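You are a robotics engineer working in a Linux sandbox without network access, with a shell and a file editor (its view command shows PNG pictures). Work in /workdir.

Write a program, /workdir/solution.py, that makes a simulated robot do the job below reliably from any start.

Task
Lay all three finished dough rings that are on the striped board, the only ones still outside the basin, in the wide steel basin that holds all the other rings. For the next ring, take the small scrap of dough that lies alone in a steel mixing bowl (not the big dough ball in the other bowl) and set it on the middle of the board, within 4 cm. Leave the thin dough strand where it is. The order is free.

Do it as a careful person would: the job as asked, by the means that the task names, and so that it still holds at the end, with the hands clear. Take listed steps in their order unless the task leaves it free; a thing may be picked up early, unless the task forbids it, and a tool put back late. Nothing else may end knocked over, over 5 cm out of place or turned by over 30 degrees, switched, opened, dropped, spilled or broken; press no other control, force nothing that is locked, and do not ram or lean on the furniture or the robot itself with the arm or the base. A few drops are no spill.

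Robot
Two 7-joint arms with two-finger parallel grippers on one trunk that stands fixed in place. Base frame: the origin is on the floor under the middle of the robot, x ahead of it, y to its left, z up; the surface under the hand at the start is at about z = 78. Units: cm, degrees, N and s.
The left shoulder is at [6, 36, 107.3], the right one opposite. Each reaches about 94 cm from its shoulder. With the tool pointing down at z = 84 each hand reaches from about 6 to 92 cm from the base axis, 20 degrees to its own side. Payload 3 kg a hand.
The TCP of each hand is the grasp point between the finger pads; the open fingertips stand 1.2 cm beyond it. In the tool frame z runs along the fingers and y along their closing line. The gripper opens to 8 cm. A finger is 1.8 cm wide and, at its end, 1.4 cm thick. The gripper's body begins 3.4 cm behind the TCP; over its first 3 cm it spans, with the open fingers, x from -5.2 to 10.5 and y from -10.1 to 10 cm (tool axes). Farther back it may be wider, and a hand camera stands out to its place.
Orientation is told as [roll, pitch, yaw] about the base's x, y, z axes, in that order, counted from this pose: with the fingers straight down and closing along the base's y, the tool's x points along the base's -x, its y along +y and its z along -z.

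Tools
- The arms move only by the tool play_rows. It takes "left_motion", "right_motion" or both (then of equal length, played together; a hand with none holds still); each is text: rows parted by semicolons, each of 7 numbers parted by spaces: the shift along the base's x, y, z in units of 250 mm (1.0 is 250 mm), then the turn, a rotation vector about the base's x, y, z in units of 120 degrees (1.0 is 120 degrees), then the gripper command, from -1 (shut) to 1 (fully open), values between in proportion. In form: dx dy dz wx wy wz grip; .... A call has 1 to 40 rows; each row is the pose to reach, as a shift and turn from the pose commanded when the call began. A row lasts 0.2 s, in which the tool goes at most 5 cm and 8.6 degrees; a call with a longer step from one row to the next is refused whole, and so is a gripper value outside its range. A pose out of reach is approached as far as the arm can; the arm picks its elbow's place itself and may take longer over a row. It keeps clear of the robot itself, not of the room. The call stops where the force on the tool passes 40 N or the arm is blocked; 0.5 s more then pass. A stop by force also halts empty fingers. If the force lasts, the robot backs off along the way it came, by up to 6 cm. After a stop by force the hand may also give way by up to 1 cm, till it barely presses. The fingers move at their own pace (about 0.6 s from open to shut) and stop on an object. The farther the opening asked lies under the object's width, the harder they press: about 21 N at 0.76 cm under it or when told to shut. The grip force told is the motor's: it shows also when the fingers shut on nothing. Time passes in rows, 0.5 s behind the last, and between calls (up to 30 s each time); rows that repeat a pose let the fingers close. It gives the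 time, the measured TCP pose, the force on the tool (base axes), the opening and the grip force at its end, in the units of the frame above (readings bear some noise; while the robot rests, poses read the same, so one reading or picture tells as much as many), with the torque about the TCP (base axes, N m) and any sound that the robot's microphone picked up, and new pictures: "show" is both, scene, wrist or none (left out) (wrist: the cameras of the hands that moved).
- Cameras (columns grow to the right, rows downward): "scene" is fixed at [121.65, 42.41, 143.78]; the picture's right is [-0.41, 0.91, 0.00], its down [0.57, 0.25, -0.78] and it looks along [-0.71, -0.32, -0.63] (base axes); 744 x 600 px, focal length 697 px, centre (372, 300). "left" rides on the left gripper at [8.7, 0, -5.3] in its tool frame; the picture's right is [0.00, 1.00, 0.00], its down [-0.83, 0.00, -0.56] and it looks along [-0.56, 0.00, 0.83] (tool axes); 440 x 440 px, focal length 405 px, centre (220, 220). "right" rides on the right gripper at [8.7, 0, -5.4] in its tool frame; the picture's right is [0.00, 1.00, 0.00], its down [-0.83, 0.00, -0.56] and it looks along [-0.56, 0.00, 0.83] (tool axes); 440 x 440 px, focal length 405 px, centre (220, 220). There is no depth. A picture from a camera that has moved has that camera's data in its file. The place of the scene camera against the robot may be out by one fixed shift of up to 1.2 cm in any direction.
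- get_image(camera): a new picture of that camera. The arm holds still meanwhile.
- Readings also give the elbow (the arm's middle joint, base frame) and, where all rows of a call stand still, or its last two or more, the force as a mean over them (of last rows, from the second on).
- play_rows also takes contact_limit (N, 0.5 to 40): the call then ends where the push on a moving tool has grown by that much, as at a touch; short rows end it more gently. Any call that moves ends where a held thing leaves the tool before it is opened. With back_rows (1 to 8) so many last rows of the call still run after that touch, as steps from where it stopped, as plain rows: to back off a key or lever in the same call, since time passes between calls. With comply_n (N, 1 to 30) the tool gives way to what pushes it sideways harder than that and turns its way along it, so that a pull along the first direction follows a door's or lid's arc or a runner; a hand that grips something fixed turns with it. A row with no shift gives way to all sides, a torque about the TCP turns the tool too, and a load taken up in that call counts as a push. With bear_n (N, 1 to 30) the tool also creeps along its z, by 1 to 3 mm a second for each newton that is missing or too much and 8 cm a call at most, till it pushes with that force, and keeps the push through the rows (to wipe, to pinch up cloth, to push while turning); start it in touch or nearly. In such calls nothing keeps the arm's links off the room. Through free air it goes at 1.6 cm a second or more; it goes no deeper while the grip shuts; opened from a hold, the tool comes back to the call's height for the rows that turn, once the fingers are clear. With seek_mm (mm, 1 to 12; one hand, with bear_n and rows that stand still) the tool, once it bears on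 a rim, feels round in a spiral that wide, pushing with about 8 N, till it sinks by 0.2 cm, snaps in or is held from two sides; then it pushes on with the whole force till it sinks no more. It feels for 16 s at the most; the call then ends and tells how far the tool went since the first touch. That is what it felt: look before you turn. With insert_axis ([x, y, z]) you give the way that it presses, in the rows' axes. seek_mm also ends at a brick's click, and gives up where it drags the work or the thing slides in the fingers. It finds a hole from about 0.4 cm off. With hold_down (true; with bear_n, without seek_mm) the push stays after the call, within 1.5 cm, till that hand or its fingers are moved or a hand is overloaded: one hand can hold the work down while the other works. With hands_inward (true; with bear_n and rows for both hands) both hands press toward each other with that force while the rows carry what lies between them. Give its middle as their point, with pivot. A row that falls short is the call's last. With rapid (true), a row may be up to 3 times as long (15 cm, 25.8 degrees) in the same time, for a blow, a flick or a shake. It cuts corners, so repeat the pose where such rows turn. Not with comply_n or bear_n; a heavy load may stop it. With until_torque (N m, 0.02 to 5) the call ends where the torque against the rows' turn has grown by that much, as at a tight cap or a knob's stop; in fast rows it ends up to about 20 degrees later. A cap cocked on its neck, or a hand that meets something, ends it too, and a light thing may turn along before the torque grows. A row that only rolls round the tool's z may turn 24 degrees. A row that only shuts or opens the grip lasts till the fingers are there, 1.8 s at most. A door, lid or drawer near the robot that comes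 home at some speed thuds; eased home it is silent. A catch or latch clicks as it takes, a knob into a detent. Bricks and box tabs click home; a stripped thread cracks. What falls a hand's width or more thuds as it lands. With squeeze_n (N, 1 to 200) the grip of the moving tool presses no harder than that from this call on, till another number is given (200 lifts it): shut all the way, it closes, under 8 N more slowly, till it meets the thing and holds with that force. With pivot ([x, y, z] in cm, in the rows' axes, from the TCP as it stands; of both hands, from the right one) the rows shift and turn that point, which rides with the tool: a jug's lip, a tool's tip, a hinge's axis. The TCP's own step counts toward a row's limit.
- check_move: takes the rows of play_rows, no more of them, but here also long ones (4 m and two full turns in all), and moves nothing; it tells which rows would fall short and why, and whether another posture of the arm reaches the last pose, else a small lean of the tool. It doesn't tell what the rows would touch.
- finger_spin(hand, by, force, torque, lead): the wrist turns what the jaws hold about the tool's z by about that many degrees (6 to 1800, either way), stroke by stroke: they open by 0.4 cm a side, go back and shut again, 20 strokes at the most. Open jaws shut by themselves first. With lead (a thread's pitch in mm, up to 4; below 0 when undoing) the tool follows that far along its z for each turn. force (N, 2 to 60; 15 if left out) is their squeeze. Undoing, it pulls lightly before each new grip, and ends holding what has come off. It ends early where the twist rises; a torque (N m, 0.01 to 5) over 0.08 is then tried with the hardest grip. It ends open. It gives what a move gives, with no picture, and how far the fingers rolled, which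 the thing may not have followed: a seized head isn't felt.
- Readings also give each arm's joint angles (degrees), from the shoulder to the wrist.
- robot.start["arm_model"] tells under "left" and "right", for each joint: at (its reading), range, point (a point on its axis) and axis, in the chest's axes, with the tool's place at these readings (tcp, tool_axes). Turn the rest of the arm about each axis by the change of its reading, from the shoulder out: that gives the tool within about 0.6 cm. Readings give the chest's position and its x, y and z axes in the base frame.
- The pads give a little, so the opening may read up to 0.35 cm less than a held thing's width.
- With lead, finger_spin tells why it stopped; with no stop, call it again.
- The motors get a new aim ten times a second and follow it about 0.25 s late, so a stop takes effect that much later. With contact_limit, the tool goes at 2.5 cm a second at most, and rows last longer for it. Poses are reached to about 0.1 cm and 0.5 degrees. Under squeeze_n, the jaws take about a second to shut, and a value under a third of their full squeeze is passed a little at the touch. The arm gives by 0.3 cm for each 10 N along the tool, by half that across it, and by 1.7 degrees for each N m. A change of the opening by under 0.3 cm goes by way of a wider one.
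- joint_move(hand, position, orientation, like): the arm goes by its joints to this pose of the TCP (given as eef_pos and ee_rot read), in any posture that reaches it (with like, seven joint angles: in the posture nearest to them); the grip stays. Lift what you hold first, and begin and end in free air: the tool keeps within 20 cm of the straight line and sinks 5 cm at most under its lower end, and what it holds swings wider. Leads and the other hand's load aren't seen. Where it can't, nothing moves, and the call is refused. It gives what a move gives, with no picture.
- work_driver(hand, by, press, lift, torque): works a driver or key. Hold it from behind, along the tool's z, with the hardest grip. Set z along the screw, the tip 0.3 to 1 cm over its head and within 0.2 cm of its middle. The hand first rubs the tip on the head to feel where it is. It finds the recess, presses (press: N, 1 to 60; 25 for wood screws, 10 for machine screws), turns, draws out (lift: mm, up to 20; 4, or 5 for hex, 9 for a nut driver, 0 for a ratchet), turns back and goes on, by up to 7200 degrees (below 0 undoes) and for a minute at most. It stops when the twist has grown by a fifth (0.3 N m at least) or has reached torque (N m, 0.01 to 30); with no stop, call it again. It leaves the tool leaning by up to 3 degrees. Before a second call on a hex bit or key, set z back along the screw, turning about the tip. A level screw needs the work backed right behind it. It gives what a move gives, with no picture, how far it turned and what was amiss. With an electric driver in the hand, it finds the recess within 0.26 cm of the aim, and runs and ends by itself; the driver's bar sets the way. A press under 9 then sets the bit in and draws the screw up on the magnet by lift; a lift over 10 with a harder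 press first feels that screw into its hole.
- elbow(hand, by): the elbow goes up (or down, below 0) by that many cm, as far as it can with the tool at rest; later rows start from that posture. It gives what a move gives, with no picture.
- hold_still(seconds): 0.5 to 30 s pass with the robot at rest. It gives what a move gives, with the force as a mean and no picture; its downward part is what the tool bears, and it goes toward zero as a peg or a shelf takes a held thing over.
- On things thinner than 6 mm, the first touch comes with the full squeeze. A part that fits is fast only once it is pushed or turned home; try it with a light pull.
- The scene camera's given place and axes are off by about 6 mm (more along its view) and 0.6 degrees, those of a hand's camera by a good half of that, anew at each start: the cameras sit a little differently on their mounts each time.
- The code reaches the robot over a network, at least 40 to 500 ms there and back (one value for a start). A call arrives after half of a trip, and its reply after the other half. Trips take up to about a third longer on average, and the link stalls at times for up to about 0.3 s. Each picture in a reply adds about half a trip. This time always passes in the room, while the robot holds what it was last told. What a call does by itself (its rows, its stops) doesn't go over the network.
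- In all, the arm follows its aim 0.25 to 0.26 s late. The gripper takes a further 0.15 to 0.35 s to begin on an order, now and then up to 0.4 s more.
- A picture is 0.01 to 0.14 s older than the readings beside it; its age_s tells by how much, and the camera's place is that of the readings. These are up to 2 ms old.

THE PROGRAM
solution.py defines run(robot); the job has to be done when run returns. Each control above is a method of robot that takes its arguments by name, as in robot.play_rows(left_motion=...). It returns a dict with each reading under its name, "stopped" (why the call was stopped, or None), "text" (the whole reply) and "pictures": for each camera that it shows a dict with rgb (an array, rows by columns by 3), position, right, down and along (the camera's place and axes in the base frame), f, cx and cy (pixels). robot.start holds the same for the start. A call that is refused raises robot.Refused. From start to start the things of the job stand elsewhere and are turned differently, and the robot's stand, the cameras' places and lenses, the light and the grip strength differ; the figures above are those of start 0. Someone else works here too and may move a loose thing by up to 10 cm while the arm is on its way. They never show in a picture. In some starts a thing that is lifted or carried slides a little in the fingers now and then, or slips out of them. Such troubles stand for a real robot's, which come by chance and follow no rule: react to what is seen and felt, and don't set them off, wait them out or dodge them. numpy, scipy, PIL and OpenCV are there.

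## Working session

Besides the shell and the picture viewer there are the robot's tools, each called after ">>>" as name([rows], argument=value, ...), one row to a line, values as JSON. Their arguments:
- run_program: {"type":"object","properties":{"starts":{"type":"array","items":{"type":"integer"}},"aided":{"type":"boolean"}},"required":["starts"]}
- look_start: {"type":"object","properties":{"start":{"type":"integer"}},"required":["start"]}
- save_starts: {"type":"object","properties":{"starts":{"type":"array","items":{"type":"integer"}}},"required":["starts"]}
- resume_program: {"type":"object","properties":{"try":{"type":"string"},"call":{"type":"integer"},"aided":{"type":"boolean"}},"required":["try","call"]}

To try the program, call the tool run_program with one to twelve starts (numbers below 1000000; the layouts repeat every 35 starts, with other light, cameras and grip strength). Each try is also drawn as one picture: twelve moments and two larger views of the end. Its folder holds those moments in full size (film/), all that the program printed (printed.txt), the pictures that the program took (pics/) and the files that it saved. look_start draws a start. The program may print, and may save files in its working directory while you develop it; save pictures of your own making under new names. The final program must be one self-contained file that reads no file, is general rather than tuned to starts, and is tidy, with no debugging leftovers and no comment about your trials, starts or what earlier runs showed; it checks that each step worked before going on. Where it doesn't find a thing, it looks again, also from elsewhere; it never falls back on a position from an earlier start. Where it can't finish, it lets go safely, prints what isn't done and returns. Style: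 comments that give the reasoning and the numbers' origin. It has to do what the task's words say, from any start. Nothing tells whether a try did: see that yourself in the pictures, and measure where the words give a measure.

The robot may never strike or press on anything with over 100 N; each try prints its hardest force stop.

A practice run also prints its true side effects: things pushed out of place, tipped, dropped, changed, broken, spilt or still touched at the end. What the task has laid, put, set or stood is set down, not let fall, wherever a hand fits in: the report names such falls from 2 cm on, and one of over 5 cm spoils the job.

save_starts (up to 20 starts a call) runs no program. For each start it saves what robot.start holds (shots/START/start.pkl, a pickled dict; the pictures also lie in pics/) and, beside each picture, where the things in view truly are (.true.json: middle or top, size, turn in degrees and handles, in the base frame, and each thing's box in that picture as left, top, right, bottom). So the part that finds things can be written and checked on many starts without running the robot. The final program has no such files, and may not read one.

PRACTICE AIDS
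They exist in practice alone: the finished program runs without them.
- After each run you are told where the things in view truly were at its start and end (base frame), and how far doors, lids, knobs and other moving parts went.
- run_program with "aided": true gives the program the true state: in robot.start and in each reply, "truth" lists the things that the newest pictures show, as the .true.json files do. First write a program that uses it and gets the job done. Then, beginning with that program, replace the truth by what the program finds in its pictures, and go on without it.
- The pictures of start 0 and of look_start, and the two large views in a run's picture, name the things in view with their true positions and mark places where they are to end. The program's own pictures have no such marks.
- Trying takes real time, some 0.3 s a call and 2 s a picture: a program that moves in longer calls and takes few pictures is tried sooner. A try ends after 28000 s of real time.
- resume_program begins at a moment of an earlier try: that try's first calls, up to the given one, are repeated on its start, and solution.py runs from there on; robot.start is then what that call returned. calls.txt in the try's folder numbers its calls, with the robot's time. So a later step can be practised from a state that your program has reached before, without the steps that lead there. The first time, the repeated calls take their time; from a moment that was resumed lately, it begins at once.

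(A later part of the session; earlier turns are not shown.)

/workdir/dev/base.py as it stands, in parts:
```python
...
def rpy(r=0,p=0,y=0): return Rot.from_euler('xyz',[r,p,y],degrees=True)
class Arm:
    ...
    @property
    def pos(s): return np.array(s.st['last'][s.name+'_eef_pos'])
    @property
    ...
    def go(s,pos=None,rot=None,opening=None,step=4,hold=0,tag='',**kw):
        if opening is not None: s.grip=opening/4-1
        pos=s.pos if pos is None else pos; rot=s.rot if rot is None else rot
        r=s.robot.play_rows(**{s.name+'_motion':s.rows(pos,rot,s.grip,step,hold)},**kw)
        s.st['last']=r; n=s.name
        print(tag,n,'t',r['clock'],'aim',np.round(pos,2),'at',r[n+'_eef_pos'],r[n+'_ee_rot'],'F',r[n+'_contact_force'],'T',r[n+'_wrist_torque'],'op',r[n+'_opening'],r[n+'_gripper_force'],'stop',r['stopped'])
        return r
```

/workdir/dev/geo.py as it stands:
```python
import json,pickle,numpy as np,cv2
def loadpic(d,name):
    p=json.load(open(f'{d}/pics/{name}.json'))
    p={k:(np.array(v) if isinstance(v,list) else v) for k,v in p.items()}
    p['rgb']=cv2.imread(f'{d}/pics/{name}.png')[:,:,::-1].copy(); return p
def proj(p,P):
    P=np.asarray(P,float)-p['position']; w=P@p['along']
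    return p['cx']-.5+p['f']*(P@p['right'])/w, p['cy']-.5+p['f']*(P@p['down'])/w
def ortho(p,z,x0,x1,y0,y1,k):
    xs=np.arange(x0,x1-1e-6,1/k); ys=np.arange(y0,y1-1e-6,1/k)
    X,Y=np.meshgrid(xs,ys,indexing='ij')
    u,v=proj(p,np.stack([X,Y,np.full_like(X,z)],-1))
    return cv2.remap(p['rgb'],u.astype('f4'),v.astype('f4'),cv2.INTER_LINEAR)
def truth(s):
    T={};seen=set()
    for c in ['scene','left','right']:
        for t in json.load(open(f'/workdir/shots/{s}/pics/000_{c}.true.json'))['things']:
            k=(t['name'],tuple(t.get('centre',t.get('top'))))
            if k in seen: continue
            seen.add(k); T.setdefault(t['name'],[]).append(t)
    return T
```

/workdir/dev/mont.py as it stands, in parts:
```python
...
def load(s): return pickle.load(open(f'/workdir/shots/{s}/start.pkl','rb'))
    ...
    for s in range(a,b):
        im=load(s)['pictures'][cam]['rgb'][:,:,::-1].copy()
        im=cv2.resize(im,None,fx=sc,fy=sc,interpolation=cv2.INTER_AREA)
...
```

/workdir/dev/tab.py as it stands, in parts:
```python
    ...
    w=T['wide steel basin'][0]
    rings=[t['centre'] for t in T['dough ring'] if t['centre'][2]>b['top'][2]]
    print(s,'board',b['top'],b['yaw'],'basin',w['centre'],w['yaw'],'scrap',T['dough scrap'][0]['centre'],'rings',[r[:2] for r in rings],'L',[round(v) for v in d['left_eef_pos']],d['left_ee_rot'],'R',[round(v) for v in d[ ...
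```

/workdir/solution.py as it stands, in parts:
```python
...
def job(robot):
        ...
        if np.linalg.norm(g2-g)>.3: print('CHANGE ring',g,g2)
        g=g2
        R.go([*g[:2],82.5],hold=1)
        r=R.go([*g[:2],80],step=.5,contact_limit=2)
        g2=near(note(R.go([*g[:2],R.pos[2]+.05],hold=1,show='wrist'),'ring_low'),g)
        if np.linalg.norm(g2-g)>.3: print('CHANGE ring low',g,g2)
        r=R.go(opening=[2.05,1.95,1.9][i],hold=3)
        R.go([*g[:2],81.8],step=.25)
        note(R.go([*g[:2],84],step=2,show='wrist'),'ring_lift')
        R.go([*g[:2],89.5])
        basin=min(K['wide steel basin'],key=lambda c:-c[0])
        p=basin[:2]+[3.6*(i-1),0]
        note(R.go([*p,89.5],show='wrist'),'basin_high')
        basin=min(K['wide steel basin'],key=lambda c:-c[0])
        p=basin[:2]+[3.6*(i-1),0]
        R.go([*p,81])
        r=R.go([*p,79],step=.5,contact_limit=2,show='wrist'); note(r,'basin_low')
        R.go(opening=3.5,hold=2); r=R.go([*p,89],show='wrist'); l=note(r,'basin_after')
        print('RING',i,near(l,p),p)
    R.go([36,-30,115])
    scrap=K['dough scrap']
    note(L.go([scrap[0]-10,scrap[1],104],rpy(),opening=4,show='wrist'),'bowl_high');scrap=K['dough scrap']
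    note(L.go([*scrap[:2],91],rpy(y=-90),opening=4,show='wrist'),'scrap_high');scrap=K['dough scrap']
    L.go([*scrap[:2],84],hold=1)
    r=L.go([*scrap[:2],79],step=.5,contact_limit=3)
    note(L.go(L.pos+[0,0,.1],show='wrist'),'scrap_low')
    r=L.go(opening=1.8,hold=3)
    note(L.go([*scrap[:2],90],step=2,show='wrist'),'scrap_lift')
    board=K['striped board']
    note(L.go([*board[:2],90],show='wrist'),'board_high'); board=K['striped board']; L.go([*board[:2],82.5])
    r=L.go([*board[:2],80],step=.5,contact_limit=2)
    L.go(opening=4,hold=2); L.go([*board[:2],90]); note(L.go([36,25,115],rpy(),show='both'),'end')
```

View /workdir/dev/t.png

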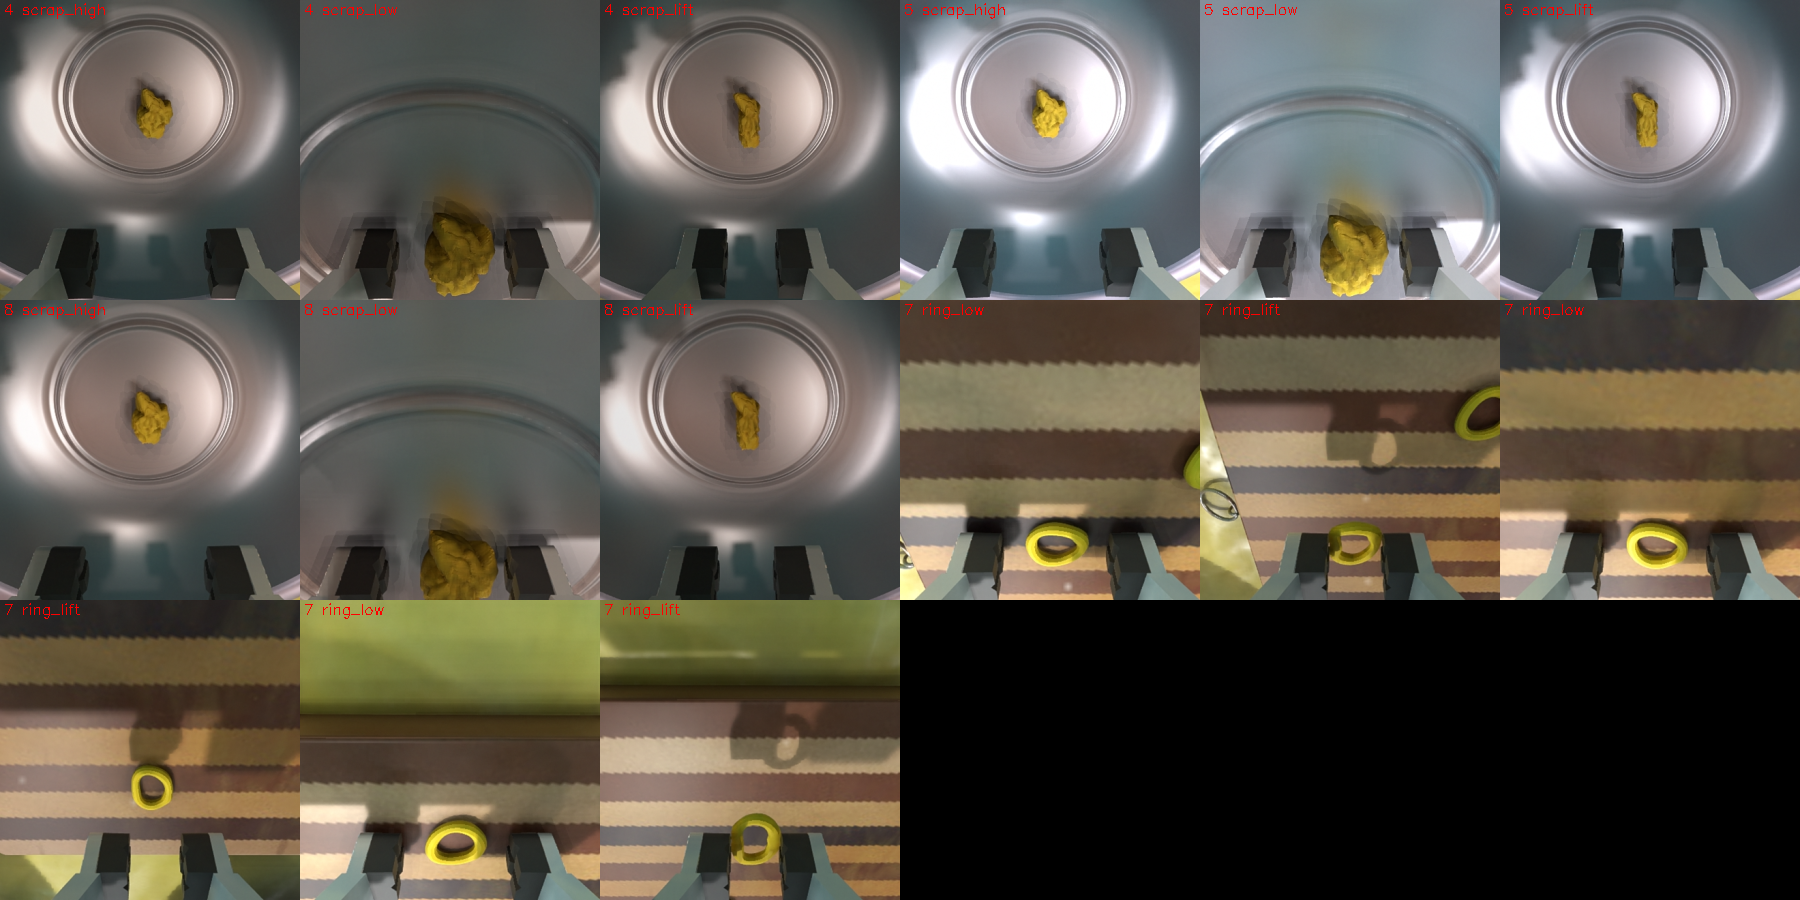

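```bash
cd /workdir; python3 - <<'E'
import sys; sys.path.insert(0,'dev')
from geo import *
ims=[]
def o(s,tag,i,name,z):
    L=pickle.load(open(f'runs/005_start{s}/log.pkl','rb')); r=[r for t,r in L if t==tag][i]
    ts=[t for t in r['truth'] if t['name']==name]; p=list(r['pictures'].values())[0]
    h='left' if 'left' in r['pictures'] else 'right'; e=np.array(r[h+'_eef_pos'])
    t=min(ts,key=lambda t:np.linalg.norm(np.array(t['centre'][:2])-e[:2])); c=t['centre']; print(s,tag,i,t['centre'],t['corners'],t['top_z'],r[h+'_opening'])
    im=ortho(p,c[2],c[0]-2.5,c[0]+2.5,c[1]-2.5,c[1]+2.5,60)
    for i in range(1,10): im[int(i*30),:]//=2; im[:,int(i*30)]//=2
    cv2.putText(im,f'{s} {tag}',(3,14),0,.5,(255,0,0),1); ims.append(im)
for s in (4,5,8): o(s,'scrap_high',0,'dough scrap',0); o(s,'scrap_lift',0,'dough scrap',0)
o(7,'ring_lift',1,'dough ring',0)
for s in (4,7):
  for i in (0,2): o(s,'basin_after',i,'dough ring',0)
o(3,'scrap_lift',0,'dough scrap',0)
cv2.imwrite('dev/t.png',np.vstack([np.hstack(ims[i:i+6]) for i in range(0,len(ims),6)])[:,:,::-1])
E
for s in 3 4; do grep -E "op (1\.|2\.)" runs/005_start$s/printed.txt | sed -E 's/F \[.*\] op/op/' | cut -c1-110 | head -4; done; sed -n 5,12p runs/005_start4/calls.txt
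```

```text
4 scrap_high 0 [71.2, 33.1, 79.2] [[70.2, 32.8, 79.3], [71.4, 31.4, 79.2], [72.6, 33.5, 78.8], [70.9, 34.9, 79.2]] 80.1 3.97
4 scrap_lift 0 [71.1, 33.2, 79.4] [[70.6, 35.1, 79.5], [70.9, 31.3, 79.3], [71.6, 31.4, 79.4], [71.2, 34.8, 79.6]] 80.5 1.8
5 scrap_high 0 [71.2, 28.1, 79.2] [[70.2, 27.8, 79.3], [71.4, 26.5, 79.2], [72.5, 28.6, 78.8], [70.9, 29.9, 79.2]] 80.1 4.0
5 scrap_lift 0 [71.1, 28.1, 79.4] [[70.6, 30.0, 79.5], [70.9, 26.3, 79.3], [71.6, 26.4, 79.4], [71.2, 29.8, 79.6]] 80.5 1.8
8 scrap_high 0 [71.2, 33.1, 79.2] [[70.2, 32.8, 79.3], [71.4, 31.4, 79.2], [72.6, 33.5, 78.8], [70.9, 34.9, 79.2]] 80.1 3.99
8 scrap_lift 0 [70.9, 33.2, 79.4] [[70.5, 35.1, 79.5], [70.8, 31.3, 79.3], [71.5, 31.4, 79.4], [71.0, 34.8, 79.6]] 80.4 1.87
7 ring_lift 1 [49.0, 11.9, 79.8] [[48.2, 12.7, 80.0], [47.8, 11.4, 80.0], [50.2, 11.5, 80.0], [49.8, 12.8, 79.6]] 80.0 1.9
4 basin_after 0 [65.2, -7.6, 78.6] [[64.5, -6.7, 78.8], [64.4, -8.5, 78.8], [66.3, -8.1, 78.8], [65.9, -6.8, 78.4]] 78.8 3.5
4 basin_after 2 [72.2, -7.5, 78.6] [[71.3, -6.8, 78.8], [71.4, -8.2, 78.4], [73.2, -8.1, 78.8], [73.0, -6.7, 78.8]] 78.8 3.5
7 basin_after 0 [65.0, -17.5, 78.6] [[63.8, -18.0, 78.6], [65.9, -18.4, 78.7], [66.1, -17.0, 78.8], [64.3, -16.6, 78.8]] 79.0 3.5
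7 basin_after 2 [72.2, -17.7, 78.6] [[71.0, -18.0, 78.8], [73.5, -18.3, 78.7], [73.1, -17.0, 78.4], [71.1, -17.0, 78.8]] 78.9 3.47
3 scrap_lift 0 [71.2, 23.2, 89.5] [[70.4, 24.8, 89.6], [70.7, 21.8, 89.8], [71.7, 21.7, 89.6], [72.1, 24.0, 89.5]] 90.5 1.83
 right t 17.9 aim [42.01  8.96 80.82] at [42.01, 8.96, 80.83] [0.0, 0.0, 0.1] op 2.01 0.3 stop None
 right t 19.3 aim [42.   9.  81.8] at [41.88, 9.08, 81.77] [0.0, 0.0, 0.1] op 2.0 0.0 stop None
 right t 20.3 aim [42.  9. 84.] at [42.08, 8.9, 84.0] [0.0, 0.0, 0.0] op 2.0 0.0 stop None
 right t 21.3 aim [42.   9.  89.5] at [41.91, 9.14, 89.5] [0.0, 0.0, 0.0] op 2.0 0.2 stop None
 right t 16.8 aim [42.07 18.96 80.83] at [42.07, 18.97, 80.87] [0.0, 0.0, 0.0] op 2.02 0.4 stop None
 right t 18.2 aim [42.  19.  81.8] at [41.92, 18.96, 81.72] [0.0, 0.0, 0.0] op 2.0 0.0 stop None
 right t 19.3 aim [42. 19. 84.] at [41.97, 18.95, 84.12] [0.0, 0.0, 0.0] op 2.0 0.1 stop None
 right t 20.6 aim [42.  19.  89.5] at [42.05, 19.01, 89.44] [0.0, 0.0, 0.0] op 2.0 0.1 stop None
5 10.5 s play_rows
6 12.0 s play_rows
7 13.7 s play_rows
8 14.8 s play_rows
9 16.8 s play_rows
10 18.2 s play_rows
11 19.3 s play_rows
12 20.6 s play_rows
```

View /workdir/dev/t.png

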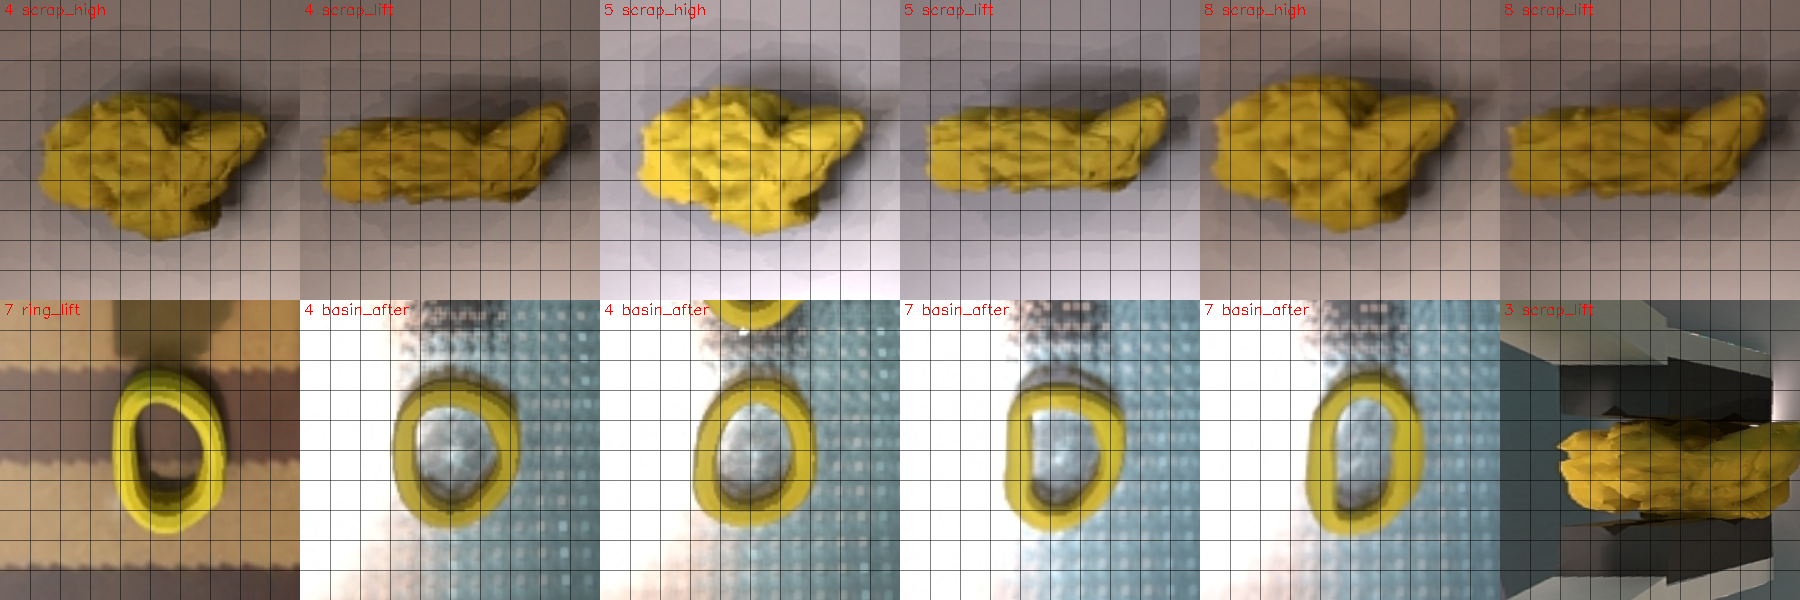

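```bash
cd /workdir; sed -i "s/^        print(tag,n,'t'/        log(tag,n,'t'/" dev/base.py; cat >> dev/base.py <<'E'
def log(*a):
    with open('log.txt','a') as f: print(*a,file=f)
E
cat dev/base.py > solution.py; cat >> solution.py <<'E'
def run(robot):
    st={'last':robot.start}
    L,R=Arm(robot,'left',st),Arm(robot,'right',st)
    scrap=np.array([t for t in robot.start['truth'] if t['name']=='dough scrap'][0]['centre'])
    mode={50:'A',46:'B',53:'C',55:'A',43:'B'}[round(L.pos[0])]
    L.go([*scrap[:2],91],rpy(y=-90),opening=4)
    L.go([*scrap[:2],81],hold=1)
    r=L.go([*scrap[:2],79],step=.2,contact_limit=3)
    L.go(L.pos+[0,0,.35 if mode=='C' else .1],show='wrist')
    def tr(r): log([(t['corners'],t['top_z']) for t in r['truth'] if t['name']=='dough scrap'])
    if mode=='A':
        for o in (3,2.6,2.2,1.8): tr(L.go(opening=o,hold=2,show='wrist'))
    if mode=='B': tr(L.go(opening=1.8,hold=3,show='wrist',squeeze_n=2))
    if mode=='C': tr(L.go(opening=1.8,hold=3,show='wrist'))
    tr(L.go([*scrap[:2],82],step=.5,show='wrist'))
    tr(L.go([*scrap[:2],88],step=2,show='wrist'))
E
```

```text
(no output)
```

>>> run_program(starts=[4,5,8], aided=true)

```text
start 4: the program ran to its end; ended at 19 s after 10 calls; force stops 0; side effects: none; picture: runs/006_start4/film.png
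truly, at the start (base frame, cm): dough scrap middle [71.2, 33.1, 79.2]; striped board top [44.0, 28.0, 79.6], turned 90.0 degrees; dough ring middle [42.0, 19.0, 79.8]; basin top [68.7, -7.5, 78.4], turned 90.0 degrees; dough ring middle [49.0, 22.0, 79.8]; dough ring middle [38.0, 24.0, 79.8]; dough strand middle [38.9, 37.0, 79.8]; striped board middle [44.0, 27.7, 78.8], turned 90.0 degrees; steel mixing bowl middle [71.0, 33.0, 82.1], turned 90.0 degrees; steel mixing bowl middle [56.0, 57.5, 82.1], turned 90.0 degrees; dough ball middle [56.5, 57.0, 80.5]; hanging ring middle [44.3, 11.5, 78.5], turned to -0.4 degrees (shut -1.0, open 100.0); wide steel basin middle [68.7, -7.5, 82.0], turned 90.0 degrees; dough ring middle [66.7, -16.4, 78.6]; dough ring middle [66.1, -18.8, 78.6]; dough ring middle [67.7, 6.4, 78.6]
truly, at the end (base frame, cm): dough scrap middle [70.9, 33.1, 79.3]; striped board top [44.0, 28.0, 79.6], turned 90.0 degrees; dough ring middle [42.0, 19.0, 79.8]; basin top [68.7, -7.5, 78.4], turned 90.0 degrees; dough ring middle [49.0, 22.0, 79.8]; dough ring middle [38.0, 24.0, 79.8]; steel mixing bowl middle [71.0, 33.0, 82.1], turned 90.0 degrees; dough ring middle [67.7, 6.4, 78.6]; dough ring middle [72.6, 6.1, 78.6]; dough ring middle [70.1, 6.0, 78.6]; striped board middle [44.0, 27.7, 78.8], turned 90.0 degrees; steel mixing bowl middle [56.0, 57.5, 82.1], turned 90.0 degrees; dough ring middle [74.9, 5.2, 78.6]; dough ring middle [71.7, 4.0, 78.6]; dough ring middle [68.8, 4.1, 78.6]; dough ring middle [76.8, 3.6, 78.6]
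truly, parts that move: hanging ring turns from -1 (shut) to 100 (open) degrees: -0.4 at the start, -0.4 to -0.4 on the way, -0.4 at the end

start 5: the program ran to its end; ended at 16 s after 7 calls; force stops 0; side effects: none; picture: runs/006_start5/film.png
truly, at the start (base frame, cm): dough scrap middle [71.2, 28.1, 79.2]; striped board top [44.0, 23.0, 79.6], turned 90.0 degrees; dough ring middle [42.0, 14.0, 79.8]; basin top [68.7, -12.5, 78.4], turned 90.0 degrees; dough ring middle [49.0, 17.0, 79.8]; dough ring middle [38.0, 19.0, 79.8]; dough strand middle [38.9, 32.0, 79.8]; striped board middle [44.0, 22.7, 78.8], turned 90.0 degrees; wide steel basin middle [68.7, -12.5, 82.0], turned 90.0 degrees; steel mixing bowl middle [56.0, 52.5, 82.1], turned 90.0 degrees; dough ring middle [66.7, -21.4, 78.6]; dough ring middle [66.1, -23.8, 78.6]; dough ball middle [56.5, 52.0, 80.5]; dough ring middle [66.6, -26.3, 78.6]; dough ring middle [69.4, -21.8, 78.6]; dough ring middle [68.6, -24.2, 78.6]
truly, at the end (base frame, cm): dough scrap middle [71.1, 28.1, 79.3]; basin top [68.7, -12.5, 78.4], turned 90.0 degrees; steel mixing bowl middle [71.0, 28.0, 82.1], turned 90.0 degrees; dough ring middle [67.7, 1.5, 78.6]; dough ring middle [72.6, 1.1, 78.6]; dough ring middle [70.1, 1.0, 78.6]; dough ball middle [56.5, 52.0, 80.5]; striped board middle [44.0, 22.7, 78.8], turned 90.0 degrees; steel mixing bowl middle [56.0, 52.5, 82.1], turned 90.0 degrees; dough ring middle [74.9, 0.2, 78.6]; wide steel basin middle [68.7, -12.5, 82.0], turned 90.0 degrees; dough ring middle [71.7, -1.0, 78.6]; dough ring middle [68.8, -0.9, 78.6]; dough ring middle [66.7, -21.4, 78.6]; dough ring middle [66.1, -23.8, 78.6]; dough ring middle [76.8, -1.4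, 78.6]

start 8: the program ran to its end; ended at 13 s after 7 calls; force stops 0; side effects: none; picture: runs/006_start8/film.png
truly, at the start (base frame, cm): dough scrap middle [71.2, 33.1, 79.2]; striped board top [44.0, 28.0, 79.6], turned 90.0 degrees; dough ring middle [42.0, 19.0, 79.8]; basin top [68.7, -7.5, 78.4], turned 90.0 degrees; dough ring middle [49.0, 22.0, 79.8]; dough ring middle [38.0, 24.0, 79.8]; hanging ring middle [44.3, 11.5, 78.5], turned to -0.4 degrees (shut -1.0, open 100.0); steel mixing bowl middle [56.0, 57.5, 82.1], turned 90.0 degrees; dough ball middle [56.5, 57.0, 80.5]; dough strand middle [38.9, 37.0, 79.8]; steel mixing bowl middle [71.0, 33.0, 82.1], turned 90.0 degrees; striped board middle [44.0, 27.7, 78.8], turned 90.0 degrees; wide steel basin middle [68.7, -7.5, 82.0], turned 90.0 degrees; dough ring middle [67.7, 6.4, 78.6]; dough ring middle [66.7, -16.4, 78.6]; dough ring middle [68.8, 4.1, 78.6]
truly, at the end (base frame, cm): dough scrap middle [71.1, 33.1, 79.4]; basin top [68.7, -7.5, 78.4], turned 90.0 degrees; steel mixing bowl middle [71.0, 33.0, 82.1], turned 90.0 degrees; dough ring middle [67.7, 6.4, 78.6]; dough ring middle [72.6, 6.1, 78.6]; dough ring middle [70.1, 6.0, 78.6]; dough ball middle [56.5, 57.0, 80.5]; striped board middle [44.0, 27.7, 78.8], turned 90.0 degrees; steel mixing bowl middle [56.0, 57.5, 82.1], turned 90.0 degrees; dough ring middle [74.9, 5.2, 78.6]; dough ring middle [71.7, 4.0, 78.6]; hanging ring middle [44.3, 11.5, 78.5], turned to -0.4 degrees (shut -1.0, open 100.0); dough ring middle [68.8, 4.1, 78.6]; dough ring middle [76.8, 3.6, 78.6]; dough ring middle [73.9, 2.6, 78.6]; dough ring middle [79.0, 2.2, 78.6]
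truly, parts that move: hanging ring turns from -1 (shut) to 100 (open) degrees: -0.4 at the start, -0.4 to -0.4 on the way, -0.4 at the end
```

```bash
cd /workdir; for s in 4 5 8; do echo == $s; sed -E 's/T \[.*\] op/op/; s/aim .* at/at/' runs/006_start$s/log.txt | cut -c1-130 | tail -n +3; done; python3 - <<'E'
import glob,cv2,numpy as np
ims=[]
for s in (4,5,8):
    for f in sorted(glob.glob(f'runs/006_start{s}/pics/*left.png'))[1:]:
        im=cv2.imread(f)[220:,70:370].copy(); cv2.putText(im,f'{s} {f[-12:-9]}',(3,14),0,.5,(0,0,255),1); ims.append(im)
while len(ims)%5: ims.append(ims[0]*0)
cv2.imwrite('dev/t.png',np.vstack([np.hstack(ims[i:i+5]) for i in range(0,len(ims),5)]))
E
```

```text
== 4
 left t 7.1 at [71.03, 33.08, 79.59] [0.0, 0.0, -90.1] F [-0.4, 0.5, -0.7] op 3.97 0.0 stop stopped in row 9 (left hand): the forc
 left t 8.0 at [71.03, 33.03, 79.73] [0.0, 0.0, -90.1] F [0.4, 0.1, 0.2] op 3.97 0.0 stop None
 left t 9.8 at [71.03, 33.04, 79.73] [0.0, 0.0, -90.1] F [0.1, 1.0, -0.8] op 3.02 0.1 stop None
[([[70.2, 32.8, 79.3], [71.3, 31.5, 79.2], [72.5, 33.5, 78.8], [70.9, 34.9, 79.2]], 80.1)]
 left t 11.5 at [71.03, 33.04, 79.73] [0.0, 0.0, -90.1] F [0.5, 0.2, 0.7] op 2.61 0.1 stop None
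[([[70.0, 32.8, 79.3], [71.1, 31.5, 79.2], [72.3, 33.5, 78.8], [70.7, 34.9, 79.2]], 80.1)]
 left t 13.8 at [71.03, 33.04, 79.73] [0.0, 0.0, -90.1] F [-0.3, 0.2, -0.8] op 2.22 0.6 stop None
[([[70.0, 32.2, 79.3], [71.1, 31.4, 79.2], [72.1, 33.5, 78.8], [70.5, 34.9, 79.3]], 80.1)]
 left t 15.5 at [71.03, 33.04, 79.74] [0.0, 0.0, -90.1] F [0.0, 0.6, -0.1] op 1.81 0.1 stop None
[([[70.2, 34.7, 79.4], [70.4, 31.7, 79.6], [71.4, 31.5, 79.3], [71.8, 33.9, 79.2]], 80.2)]
 left t 17.4 at [71.23, 33.13, 81.94] [0.0, 0.0, -90.1] F [-0.4, 0.9, -0.6] op 1.81 0.1 stop None
[([[70.2, 34.7, 79.4], [70.4, 31.7, 79.6], [71.4, 31.5, 79.3], [71.8, 33.9, 79.2]], 80.2)]
 left t 18.9 at [71.09, 33.16, 88.03] [0.0, 0.0, -90.1] F [-1.4, 0.2, -0.4] op 1.81 0.1 stop None
[([[70.2, 34.7, 79.4], [70.4, 31.7, 79.6], [71.4, 31.5, 79.3], [71.8, 33.9, 79.2]], 80.2)]
== 5
 left t 7.2 at [71.3, 28.05, 79.63] [-0.1, 0.0, -90.1] F [-0.4, -0.2, 0.3] op 4.0 0.3 stop stopped in row 9 (left hand): the force
 left t 8.2 at [71.3, 28.07, 79.74] [-0.2, 0.0, -90.1] F [0.4, -0.4, -0.2] op 4.0 0.1 stop None
 left t 11.6 at [71.3, 28.07, 79.74] [-0.2, 0.0, -90.1] F [0.6, 0.0, 0.4] op 1.7 0.5 stop stopped in row 4 (left hand): the held t
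[([[70.4, 29.7, 79.4], [70.7, 26.7, 79.6], [71.7, 26.5, 79.3], [72.0, 29.0, 79.3]], 80.2)]
 left t 14.0 at [71.14, 28.09, 81.95] [-0.1, 0.0, -90.2] F [0.3, 0.5, -0.7] op 1.9 0.1 stop None
[([[70.4, 29.7, 79.4], [70.6, 26.7, 79.6], [71.7, 26.5, 79.3], [72.0, 28.9, 79.2]], 80.2)]
 left t 15.7 at [71.2, 28.15, 88.17] [-0.1, 0.0, -90.1] F [-0.2, 0.4, 0.3] op 1.9 0.1 stop None
[([[70.4, 29.7, 79.4], [70.6, 26.7, 79.6], [71.7, 26.5, 79.3], [72.0, 28.9, 79.2]], 80.2)]
== 8
 left t 6.9 at [71.22, 33.07, 79.63] [0.1, -0.1, -90.0] F [0.0, 0.4, 0.1] op 3.99 0.1 stop stopped in row 9 (left hand): the force
 left t 7.8 at [71.22, 33.06, 79.9] [0.1, -0.1, -90.0] F [0.8, 0.7, -0.1] op 3.99 0.0 stop None
 left t 9.8 at [71.23, 33.06, 79.93] [0.2, -0.1, -90.0] F [1.3, -0.2, 1.0] op 1.84 0.0 stop None
[([[70.6, 35.0, 79.5], [71.0, 31.3, 79.3], [71.7, 31.4, 79.4], [71.2, 34.8, 79.6]], 80.4)]
 left t 11.6 at [71.17, 33.19, 82.05] [0.2, -0.1, -90.0] F [0.5, -0.2, -0.7] op 1.84 0.0 stop None
[([[70.6, 35.0, 79.5], [71.0, 31.3, 79.3], [71.7, 31.4, 79.4], [71.2, 34.8, 79.6]], 80.5)]
 left t 12.8 at [71.25, 32.97, 88.17] [0.2, -0.1, -90.0] F [0.1, 0.4, 0.2] op 1.84 0.2 stop None
[([[70.6, 35.0, 79.5], [71.0, 31.3, 79.3], [71.7, 31.4, 79.4], [71.2, 34.8, 79.6]], 80.5)]
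```

View /workdir/dev/t.png

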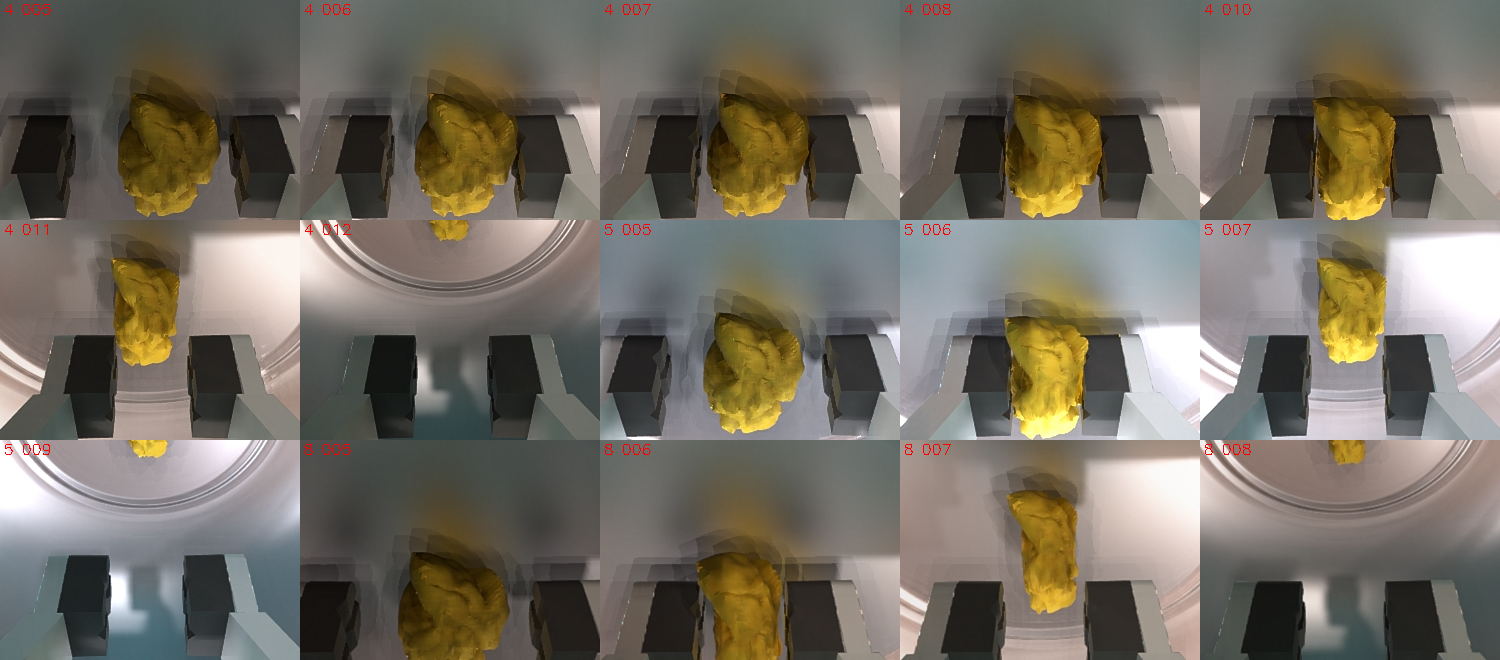

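```bash
cd /workdir; grep -h "held" runs/006_start5/log.txt | sed 's/.* stop //'; cat dev/base.py > solution.py; cat >> solution.py <<'E'
def run(robot):
    st={'last':robot.start}
    L,R=Arm(robot,'left',st),Arm(robot,'right',st)
    R.go([40,-30,110]); R.go(opening=0,hold=3); R.go(opening=4,hold=1)
    scrap=np.array([t for t in robot.start['truth'] if t['name']=='dough scrap'][0]['centre'])
    L.go([*scrap[:2],91],rpy(y=-90),opening=4)
    L.go([*scrap[:2],81],hold=1)
    L.go([*scrap[:2],79],step=.2,contact_limit=3)
    z=L.pos[2]+.15
    def tr(r):
        t=[t for t in r['truth'] if t['name']=='dough scrap'][0]; c=np.array(t['corners']); return t['centre'],round(np.ptp(c[:,0]),2)
    for o in (2.3,2.1,1.9,1.6,1.3):
        L.go([*scrap[:2],z],opening=3.2,hold=1)
        r=L.go(opening=o,hold=2); f=[]
        a=(r['left_opening'],r['left_gripper_force'],r['stopped'])
        r=L.go([*scrap[:2],z+3],step=1,show='wrist')
        log('RES',o,a,r['left_opening'],r['left_gripper_force'],r['stopped'],tr(r))
        L.go([*scrap[:2],z],step=1)
        L.go(opening=3.2,hold=1)
E
```

```text
stopped in row 4 (left hand): the held thing left the tool; the commanded pose is now the measured one
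```

>>> run_program(starts=[3,4,5,8,9,10], aided=true)

```text
start 3: the program ran to its end; ended at 51 s after 31 calls; force stops 0; side effects: none; picture: runs/007_start3/film.png
truly, at the start (base frame, cm): dough scrap middle [71.2, 23.1, 79.2]; striped board top [44.0, 18.0, 79.6], turned 90.0 degrees; dough ring middle [42.0, 9.0, 79.8]; basin top [68.7, -17.5, 78.4], turned 90.0 degrees; dough ring middle [49.0, 12.0, 79.8]; dough ring middle [38.0, 14.0, 79.8]; steel mixing bowl middle [71.0, 23.0, 82.1], turned 90.0 degrees; striped board middle [44.0, 17.7, 78.8], turned 90.0 degrees; dough strand middle [38.9, 27.0, 79.8]; steel mixing bowl middle [56.0, 47.5, 82.1], turned 90.0 degrees; wide steel basin middle [68.7, -17.5, 82.0], turned 90.0 degrees; dough ball middle [56.5, 47.0, 80.5]; dough ring middle [68.8, -5.9, 78.6]; dough ring middle [73.9, -7.4, 78.6]; dough ring middle [71.7, -6.0, 78.6]; dough ring middle [76.0, -8.8, 78.6]
truly, at the end (base frame, cm): dough scrap middle [70.9, 24.6, 79.1]; dough ring middle [42.0, 9.0, 79.8]; basin top [68.7, -17.5, 78.4], turned 90.0 degrees; dough ring middle [49.0, 12.0, 79.8]; dough ring middle [38.0, 14.0, 79.8]; steel mixing bowl middle [71.0, 23.0, 82.1], turned 90.0 degrees; dough ring middle [67.7, -3.5, 78.6]; dough ring middle [72.6, -3.9, 78.6]; dough ring middle [70.1, -4.0, 78.6]; striped board middle [44.0, 17.7, 78.8], turned 90.0 degrees; dough ball middle [56.5, 47.0, 80.5]; dough ring middle [74.9, -4.8, 78.6]; steel mixing bowl middle [56.0, 47.5, 82.1], turned 90.0 degrees; dough ring middle [71.7, -6.0, 78.6]; dough ring middle [68.8, -5.9, 78.6]; dough ring middle [76.8, -6.4, 78.6]
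truly, parts that move: hanging ring turns from -1 (shut) to 100 (open) degrees: -0.4 at the start, -0.4 to -0.4 on the way, -0.4 at the end

start 4: the program ran to its end; ended at 49 s after 31 calls; force stops 0; side effects: none; picture: runs/007_start4/film.png
truly, at the start (base frame, cm): dough scrap middle [71.2, 33.1, 79.2]; striped board top [44.0, 28.0, 79.6], turned 90.0 degrees; dough ring middle [42.0, 19.0, 79.8]; basin top [68.7, -7.5, 78.4], turned 90.0 degrees; dough ring middle [49.0, 22.0, 79.8]; dough ring middle [38.0, 24.0, 79.8]; dough strand middle [38.9, 37.0, 79.8]; striped board middle [44.0, 27.7, 78.8], turned 90.0 degrees; steel mixing bowl middle [71.0, 33.0, 82.1], turned 90.0 degrees; steel mixing bowl middle [56.0, 57.5, 82.1], turned 90.0 degrees; dough ball middle [56.5, 57.0, 80.5]; hanging ring middle [44.3, 11.5, 78.5], turned to -0.4 degrees (shut -1.0, open 100.0); wide steel basin middle [68.7, -7.5, 82.0], turned 90.0 degrees; dough ring middle [66.7, -16.4, 78.6]; dough ring middle [66.1, -18.8, 78.6]; dough ring middle [67.7, 6.4, 78.6]
truly, at the end (base frame, cm): dough scrap middle [71.1, 33.2, 79.4]; striped board top [44.0, 28.0, 79.6], turned 90.0 degrees; dough ring middle [42.0, 19.0, 79.8]; basin top [68.7, -7.5, 78.4], turned 90.0 degrees; dough ring middle [49.0, 22.0, 79.8]; dough ring middle [38.0, 24.0, 79.8]; steel mixing bowl middle [71.0, 33.0, 82.1], turned 90.0 degrees; dough ring middle [67.7, 6.4, 78.6]; dough ring middle [72.6, 6.1, 78.6]; dough ring middle [70.1, 6.0, 78.6]; striped board middle [44.0, 27.7, 78.8], turned 90.0 degrees; dough ring middle [74.9, 5.2, 78.6]; steel mixing bowl middle [56.0, 57.5, 82.1], turned 90.0 degrees; dough ring middle [71.7, 4.0, 78.6]; dough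 ring middle [68.8, 4.1, 78.6]; dough ring middle [76.8, 3.6, 78.6]
truly, parts that move: hanging ring turns from -1 (shut) to 100 (open) degrees: -0.4 at the start, -0.4 to -0.4 on the way, -0.4 at the end

start 5: the program ran to its end; ended at 53 s after 31 calls; force stops 0; side effects: none; picture: runs/007_start5/film.png
truly, at the start (base frame, cm): dough scrap middle [71.2, 28.1, 79.2]; striped board top [44.0, 23.0, 79.6], turned 90.0 degrees; dough ring middle [42.0, 14.0, 79.8]; basin top [68.7, -12.5, 78.4], turned 90.0 degrees; dough ring middle [49.0, 17.0, 79.8]; dough ring middle [38.0, 19.0, 79.8]; dough strand middle [38.9, 32.0, 79.8]; striped board middle [44.0, 22.7, 78.8], turned 90.0 degrees; wide steel basin middle [68.7, -12.5, 82.0], turned 90.0 degrees; steel mixing bowl middle [56.0, 52.5, 82.1], turned 90.0 degrees; dough ring middle [66.7, -21.4, 78.6]; dough ring middle [66.1, -23.8, 78.6]; dough ball middle [56.5, 52.0, 80.5]; dough ring middle [66.6, -26.3, 78.6]; dough ring middle [69.4, -21.8, 78.6]; dough ring middle [68.6, -24.2, 78.6]
truly, at the end (base frame, cm): dough scrap middle [71.1, 28.3, 79.4]; basin top [68.7, -12.5, 78.4], turned 90.0 degrees; steel mixing bowl middle [71.0, 28.0, 82.1], turned 90.0 degrees; dough ring middle [67.7, 1.5, 78.6]; dough ring middle [70.1, 1.0, 78.6]; striped board middle [44.0, 22.7, 78.8], turned 90.0 degrees; dough ball middle [56.5, 52.0, 80.5]; dough ring middle [74.9, 0.2, 78.6]; steel mixing bowl middle [56.0, 52.5, 82.1], turned 90.0 degrees; dough ring middle [71.7, -1.0, 78.6]; dough ring middle [68.8, -0.9, 78.6]; dough ring middle [76.8, -1.4, 78.6]; dough ring middle [73.9, -2.4, 78.6]; dough ring middle [79.0, -2.8, 78.6]; dough ring middle [76.0, -3.8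, 78.6]; dough strand middle [38.9, 32.0, 79.8]
truly, parts that move: hanging ring turns from -1 (shut) to 100 (open) degrees: -0.4 at the start, -0.4 to -0.4 on the way, -0.4 at the end

start 8: the program ran to its end; ended at 50 s after 31 calls; force stops 0; side effects: none; picture: runs/007_start8/film.png
truly, at the start (base frame, cm): dough scrap middle [71.2, 33.1, 79.2]; striped board top [44.0, 28.0, 79.6], turned 90.0 degrees; dough ring middle [42.0, 19.0, 79.8]; basin top [68.7, -7.5, 78.4], turned 90.0 degrees; dough ring middle [49.0, 22.0, 79.8]; dough ring middle [38.0, 24.0, 79.8]; hanging ring middle [44.3, 11.5, 78.5], turned to -0.4 degrees (shut -1.0, open 100.0); steel mixing bowl middle [56.0, 57.5, 82.1], turned 90.0 degrees; dough ball middle [56.5, 57.0, 80.5]; dough strand middle [38.9, 37.0, 79.8]; steel mixing bowl middle [71.0, 33.0, 82.1], turned 90.0 degrees; striped board middle [44.0, 27.7, 78.8], turned 90.0 degrees; wide steel basin middle [68.7, -7.5, 82.0], turned 90.0 degrees; dough ring middle [67.7, 6.4, 78.6]; dough ring middle [66.7, -16.4, 78.6]; dough ring middle [68.8, 4.1, 78.6]
truly, at the end (base frame, cm): dough scrap middle [71.1, 32.8, 79.4]; basin top [68.7, -7.5, 78.4], turned 90.0 degrees; steel mixing bowl middle [71.0, 33.0, 82.1], turned 90.0 degrees; dough ring middle [67.7, 6.4, 78.6]; striped board middle [44.0, 27.7, 78.8], turned 90.0 degrees; dough ball middle [56.5, 57.0, 80.5]; steel mixing bowl middle [56.0, 57.5, 82.1], turned 90.0 degrees; dough ring middle [71.7, 4.0, 78.6]; dough ring middle [68.8, 4.1, 78.6]; dough ring middle [73.9, 2.6, 78.6]; dough ring middle [75.9, 1.1, 78.6]; dough strand middle [38.9, 37.0, 79.8]; dough ring middle [78.1, -0.1, 78.6]; dough ring middle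 [80.5, 0.2, 78.6]; hanging ring middle [44.3, 11.5, 78.5], turned to -0.4 degrees (shut -1.0, open 100.0); wide steel basin middle [52.5, -44.8, 82.0], turned 90.0 degrees
truly, parts that move: hanging ring turns from -1 (shut) to 100 (open) degrees: -0.4 at the start, -0.4 to -0.4 on the way, -0.4 at the end

start 9: the program ran to its end; ended at 52 s after 31 calls; force stops 0; side effects: none; picture: runs/007_start9/film.png
truly, at the start (base frame, cm): dough scrap middle [71.2, 28.1, 79.2]; striped board top [44.0, 23.0, 79.6], turned 90.0 degrees; dough ring middle [42.0, 14.0, 79.8]; basin top [68.7, -12.5, 78.4], turned 90.0 degrees; dough ring middle [49.0, 17.0, 79.8]; dough ring middle [38.0, 19.0, 79.8]; steel mixing bowl middle [71.0, 28.0, 82.1], turned 90.0 degrees; steel mixing bowl middle [56.0, 52.5, 82.1], turned 90.0 degrees; dough ball middle [56.5, 52.0, 80.5]; striped board middle [44.0, 22.7, 78.8], turned 90.0 degrees; dough strand middle [38.9, 32.0, 79.8]; wide steel basin middle [68.7, -12.5, 82.0], turned 90.0 degrees; dough ring middle [66.7, -21.4, 78.6]; dough ring middle [66.1, -23.8, 78.6]; dough ring middle [69.4, -21.8, 78.6]; dough ring middle [68.6, -24.2, 78.6]
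truly, at the end (base frame, cm): dough scrap middle [71.1, 28.2, 79.4]; striped board top [44.0, 23.0, 79.6], turned 90.0 degrees; dough ring middle [42.0, 14.0, 79.8]; basin top [68.7, -12.5, 78.4], turned 90.0 degrees; dough ring middle [49.0, 17.0, 79.8]; dough ring middle [38.0, 19.0, 79.8]; steel mixing bowl middle [71.0, 28.0, 82.1], turned 90.0 degrees; dough ring middle [67.7, 1.5, 78.6]; dough ring middle [72.6, 1.1, 78.6]; dough ring middle [70.1, 1.0, 78.6]; striped board middle [44.0, 22.7, 78.8], turned 90.0 degrees; dough ball middle [56.5, 52.0, 80.5]; dough ring middle [74.9, 0.2, 78.6]; steel mixing bowl middle [56.0, 52.5, 82.1], turned 90.0 degrees; dough ring middle [71.7, -1.0, 78.6]; dough ring middle [68.8, -0.9, 78.6]

start 10: the program ran to its end; ended at 48 s after 31 calls; force stops 0; side effects: none; picture: runs/007_start10/film.png
truly, at the start (base frame, cm): dough scrap middle [71.2, 18.1, 79.2]; striped board top [44.0, 13.0, 79.6], turned 90.0 degrees; dough ring middle [42.0, 4.0, 79.8]; basin top [68.7, -22.5, 78.4], turned 90.0 degrees; dough ring middle [49.0, 7.0, 79.8]; dough ring middle [38.0, 9.0, 79.8]; dough strand middle [38.9, 22.0, 79.8]; wide steel basin middle [68.7, -22.5, 82.0], turned 90.0 degrees; striped board middle [44.0, 12.7, 78.8], turned 90.0 degrees; steel mixing bowl middle [56.0, 42.5, 82.1], turned 90.0 degrees; dough ring middle [68.8, -10.9, 78.6]; dough ring middle [67.7, -8.5, 78.6]; dough ball middle [56.5, 42.0, 80.5]; dough ring middle [70.1, -9.0, 78.6]; dough ring middle [71.7, -11.0, 78.6]; dough ring middle [73.9, -12.4, 78.6]
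truly, at the end (base frame, cm): dough scrap middle [71.2, 18.0, 79.4]; striped board top [44.0, 13.0, 79.6], turned 90.0 degrees; dough ring middle [42.0, 4.0, 79.8]; basin top [68.7, -22.5, 78.4], turned 90.0 degrees; dough ring middle [49.0, 7.0, 79.8]; dough ring middle [38.0, 9.0, 79.8]; steel mixing bowl middle [71.0, 18.0, 82.1], turned 90.0 degrees; dough ring middle [67.7, -8.5, 78.6]; dough ring middle [72.6, -8.9, 78.6]; dough ring middle [70.1, -9.0, 78.6]; striped board middle [44.0, 12.7, 78.8], turned 90.0 degrees; dough ring middle [74.9, -9.8, 78.6]; dough ball middle [56.5, 42.0, 80.5]; steel mixing bowl middle [56.0, 42.5, 82.1], turned 90.0 degrees; dough ring middle [71.7, -11.0, 78.6]; dough ring middle [68.8, -10.9, 78.6]
truly, parts that move: hanging ring turns from -1 (shut) to 100 (open) degrees: -0.4 at the start, -0.4 to -0.4 on the way, -0.4 at the end
```

```bash
cd /workdir; for s in 3 4 5 8 9 10; do echo == $s $(sed -n 2p runs/007_start$s/log.txt | sed 's/.* op/op/'); grep RES runs/007_start$s/log.txt | sed 's/np.float64//' | cut -c1-200; done
```

```text
== 3 op 0.0 18.9 stop None
RES 2.3 (2.32, 0.3, None) 2.32 0.2 None ([71.0, 23.3, 82.3], (2.1))
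RES 2.1 (2.13, 0.3, None) 2.13 0.5 None ([71.0, 23.2, 82.3], (1.4))
RES 1.9 (1.9, 0.1, None) 1.9 0.1 None ([71.3, 23.9, 79.6], (2.7))
RES 1.6 (1.68, 1.7, None) 1.6 0.2 stopped in row 3 (left hand): the held thing left the tool; the commanded pose is now the measured one ([70.8, 24.1, 79.2], (3.4))
RES 1.3 (1.41, 2.2, None) 1.31 0.6 None ([70.8, 24.5, 81.8], (2.1))
== 4 op 0.0 30.8 stop None
RES 2.3 (2.3, 0.4, None) 2.3 0.4 None ([70.9, 33.2, 82.0], (2.1))
RES 2.1 (2.16, 0.4, None) 2.16 0.8 None ([71.0, 33.1, 82.3], (1.5))
RES 1.9 (1.88, 0.0, None) 1.88 0.0 None ([71.2, 33.0, 79.4], (1.0))
RES 1.6 (1.57, 0.1, None) 1.57 0.1 None ([71.1, 33.0, 79.4], (1.2))
RES 1.3 (1.32, 0.6, None) 1.32 0.0 None ([71.0, 33.2, 82.3], (0.9))
== 5 op 0.01 21.7 stop None
RES 2.3 (2.3, 0.2, None) 2.3 0.7 None ([71.1, 28.1, 82.1], (2.2))
RES 2.1 (2.13, 0.2, None) 2.13 0.3 None ([71.1, 28.3, 82.2], (1.6))
RES 1.9 (1.92, 0.0, None) 1.92 0.1 None ([71.1, 28.1, 79.4], (1.0))
RES 1.6 (1.62, 0.1, None) 1.62 0.0 None ([71.1, 28.1, 79.4], (1.1))
RES 1.3 (1.37, 0.1, None) 1.37 0.0 None ([71.1, 28.0, 82.3], (0.8))
== 8 op 0.01 23.3 stop None
RES 2.3 (2.29, 0.0, None) 2.29 0.8 None ([70.9, 33.1, 82.0], (2.2))
RES 2.1 (2.13, 0.6, None) 2.13 0.6 None ([71.0, 33.1, 82.2], (1.6))
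RES 1.9 (1.95, 0.0, None) 1.95 0.1 None ([71.1, 33.1, 79.3], (1.0))
RES 1.6 (1.62, 0.1, None) 1.62 0.0 None ([71.1, 33.1, 79.4], (1.0))
RES 1.3 (1.54, 0.1, None) 1.33 0.1 None ([71.1, 32.9, 79.4], (0.8))
== 9 op 0.01 29.7 stop None
RES 2.3 (2.3, 0.3, None) 2.3 0.5 None ([71.0, 28.3, 82.1], (2.2))
RES 2.1 (2.1, 0.7, None) 2.09 0.6 None ([71.0, 28.2, 82.1], (1.7))
RES 1.9 (1.94, 0.7, None) 1.94 0.2 None ([71.0, 28.1, 82.3], (1.7))
RES 1.6 (1.61, 0.8, None) 1.61 0.9 None ([71.1, 28.2, 82.2], (1.2))
RES 1.3 (1.29, 0.6, None) 1.29 0.1 None ([71.0, 28.3, 82.2], (0.9))
== 10 op 0.0 13.6 stop None
RES 2.3 (2.32, 0.3, None) 2.32 0.1 None ([71.1, 18.2, 82.2], (2.2))
RES 2.1 (2.16, 0.8, None) 2.11 0.5 None ([71.0, 18.2, 82.2], (1.5))
RES 1.9 (1.95, 0.0, None) 1.95 0.1 None ([71.0, 18.2, 79.2], (1.6))
RES 1.6 (1.6, 0.7, None) 1.6 0.3 None ([71.1, 18.3, 82.2], (1.6))
RES 1.3 (1.37, 1.4, None) 1.38 1.2 None ([71.1, 18.1, 82.2], (1.2))
```

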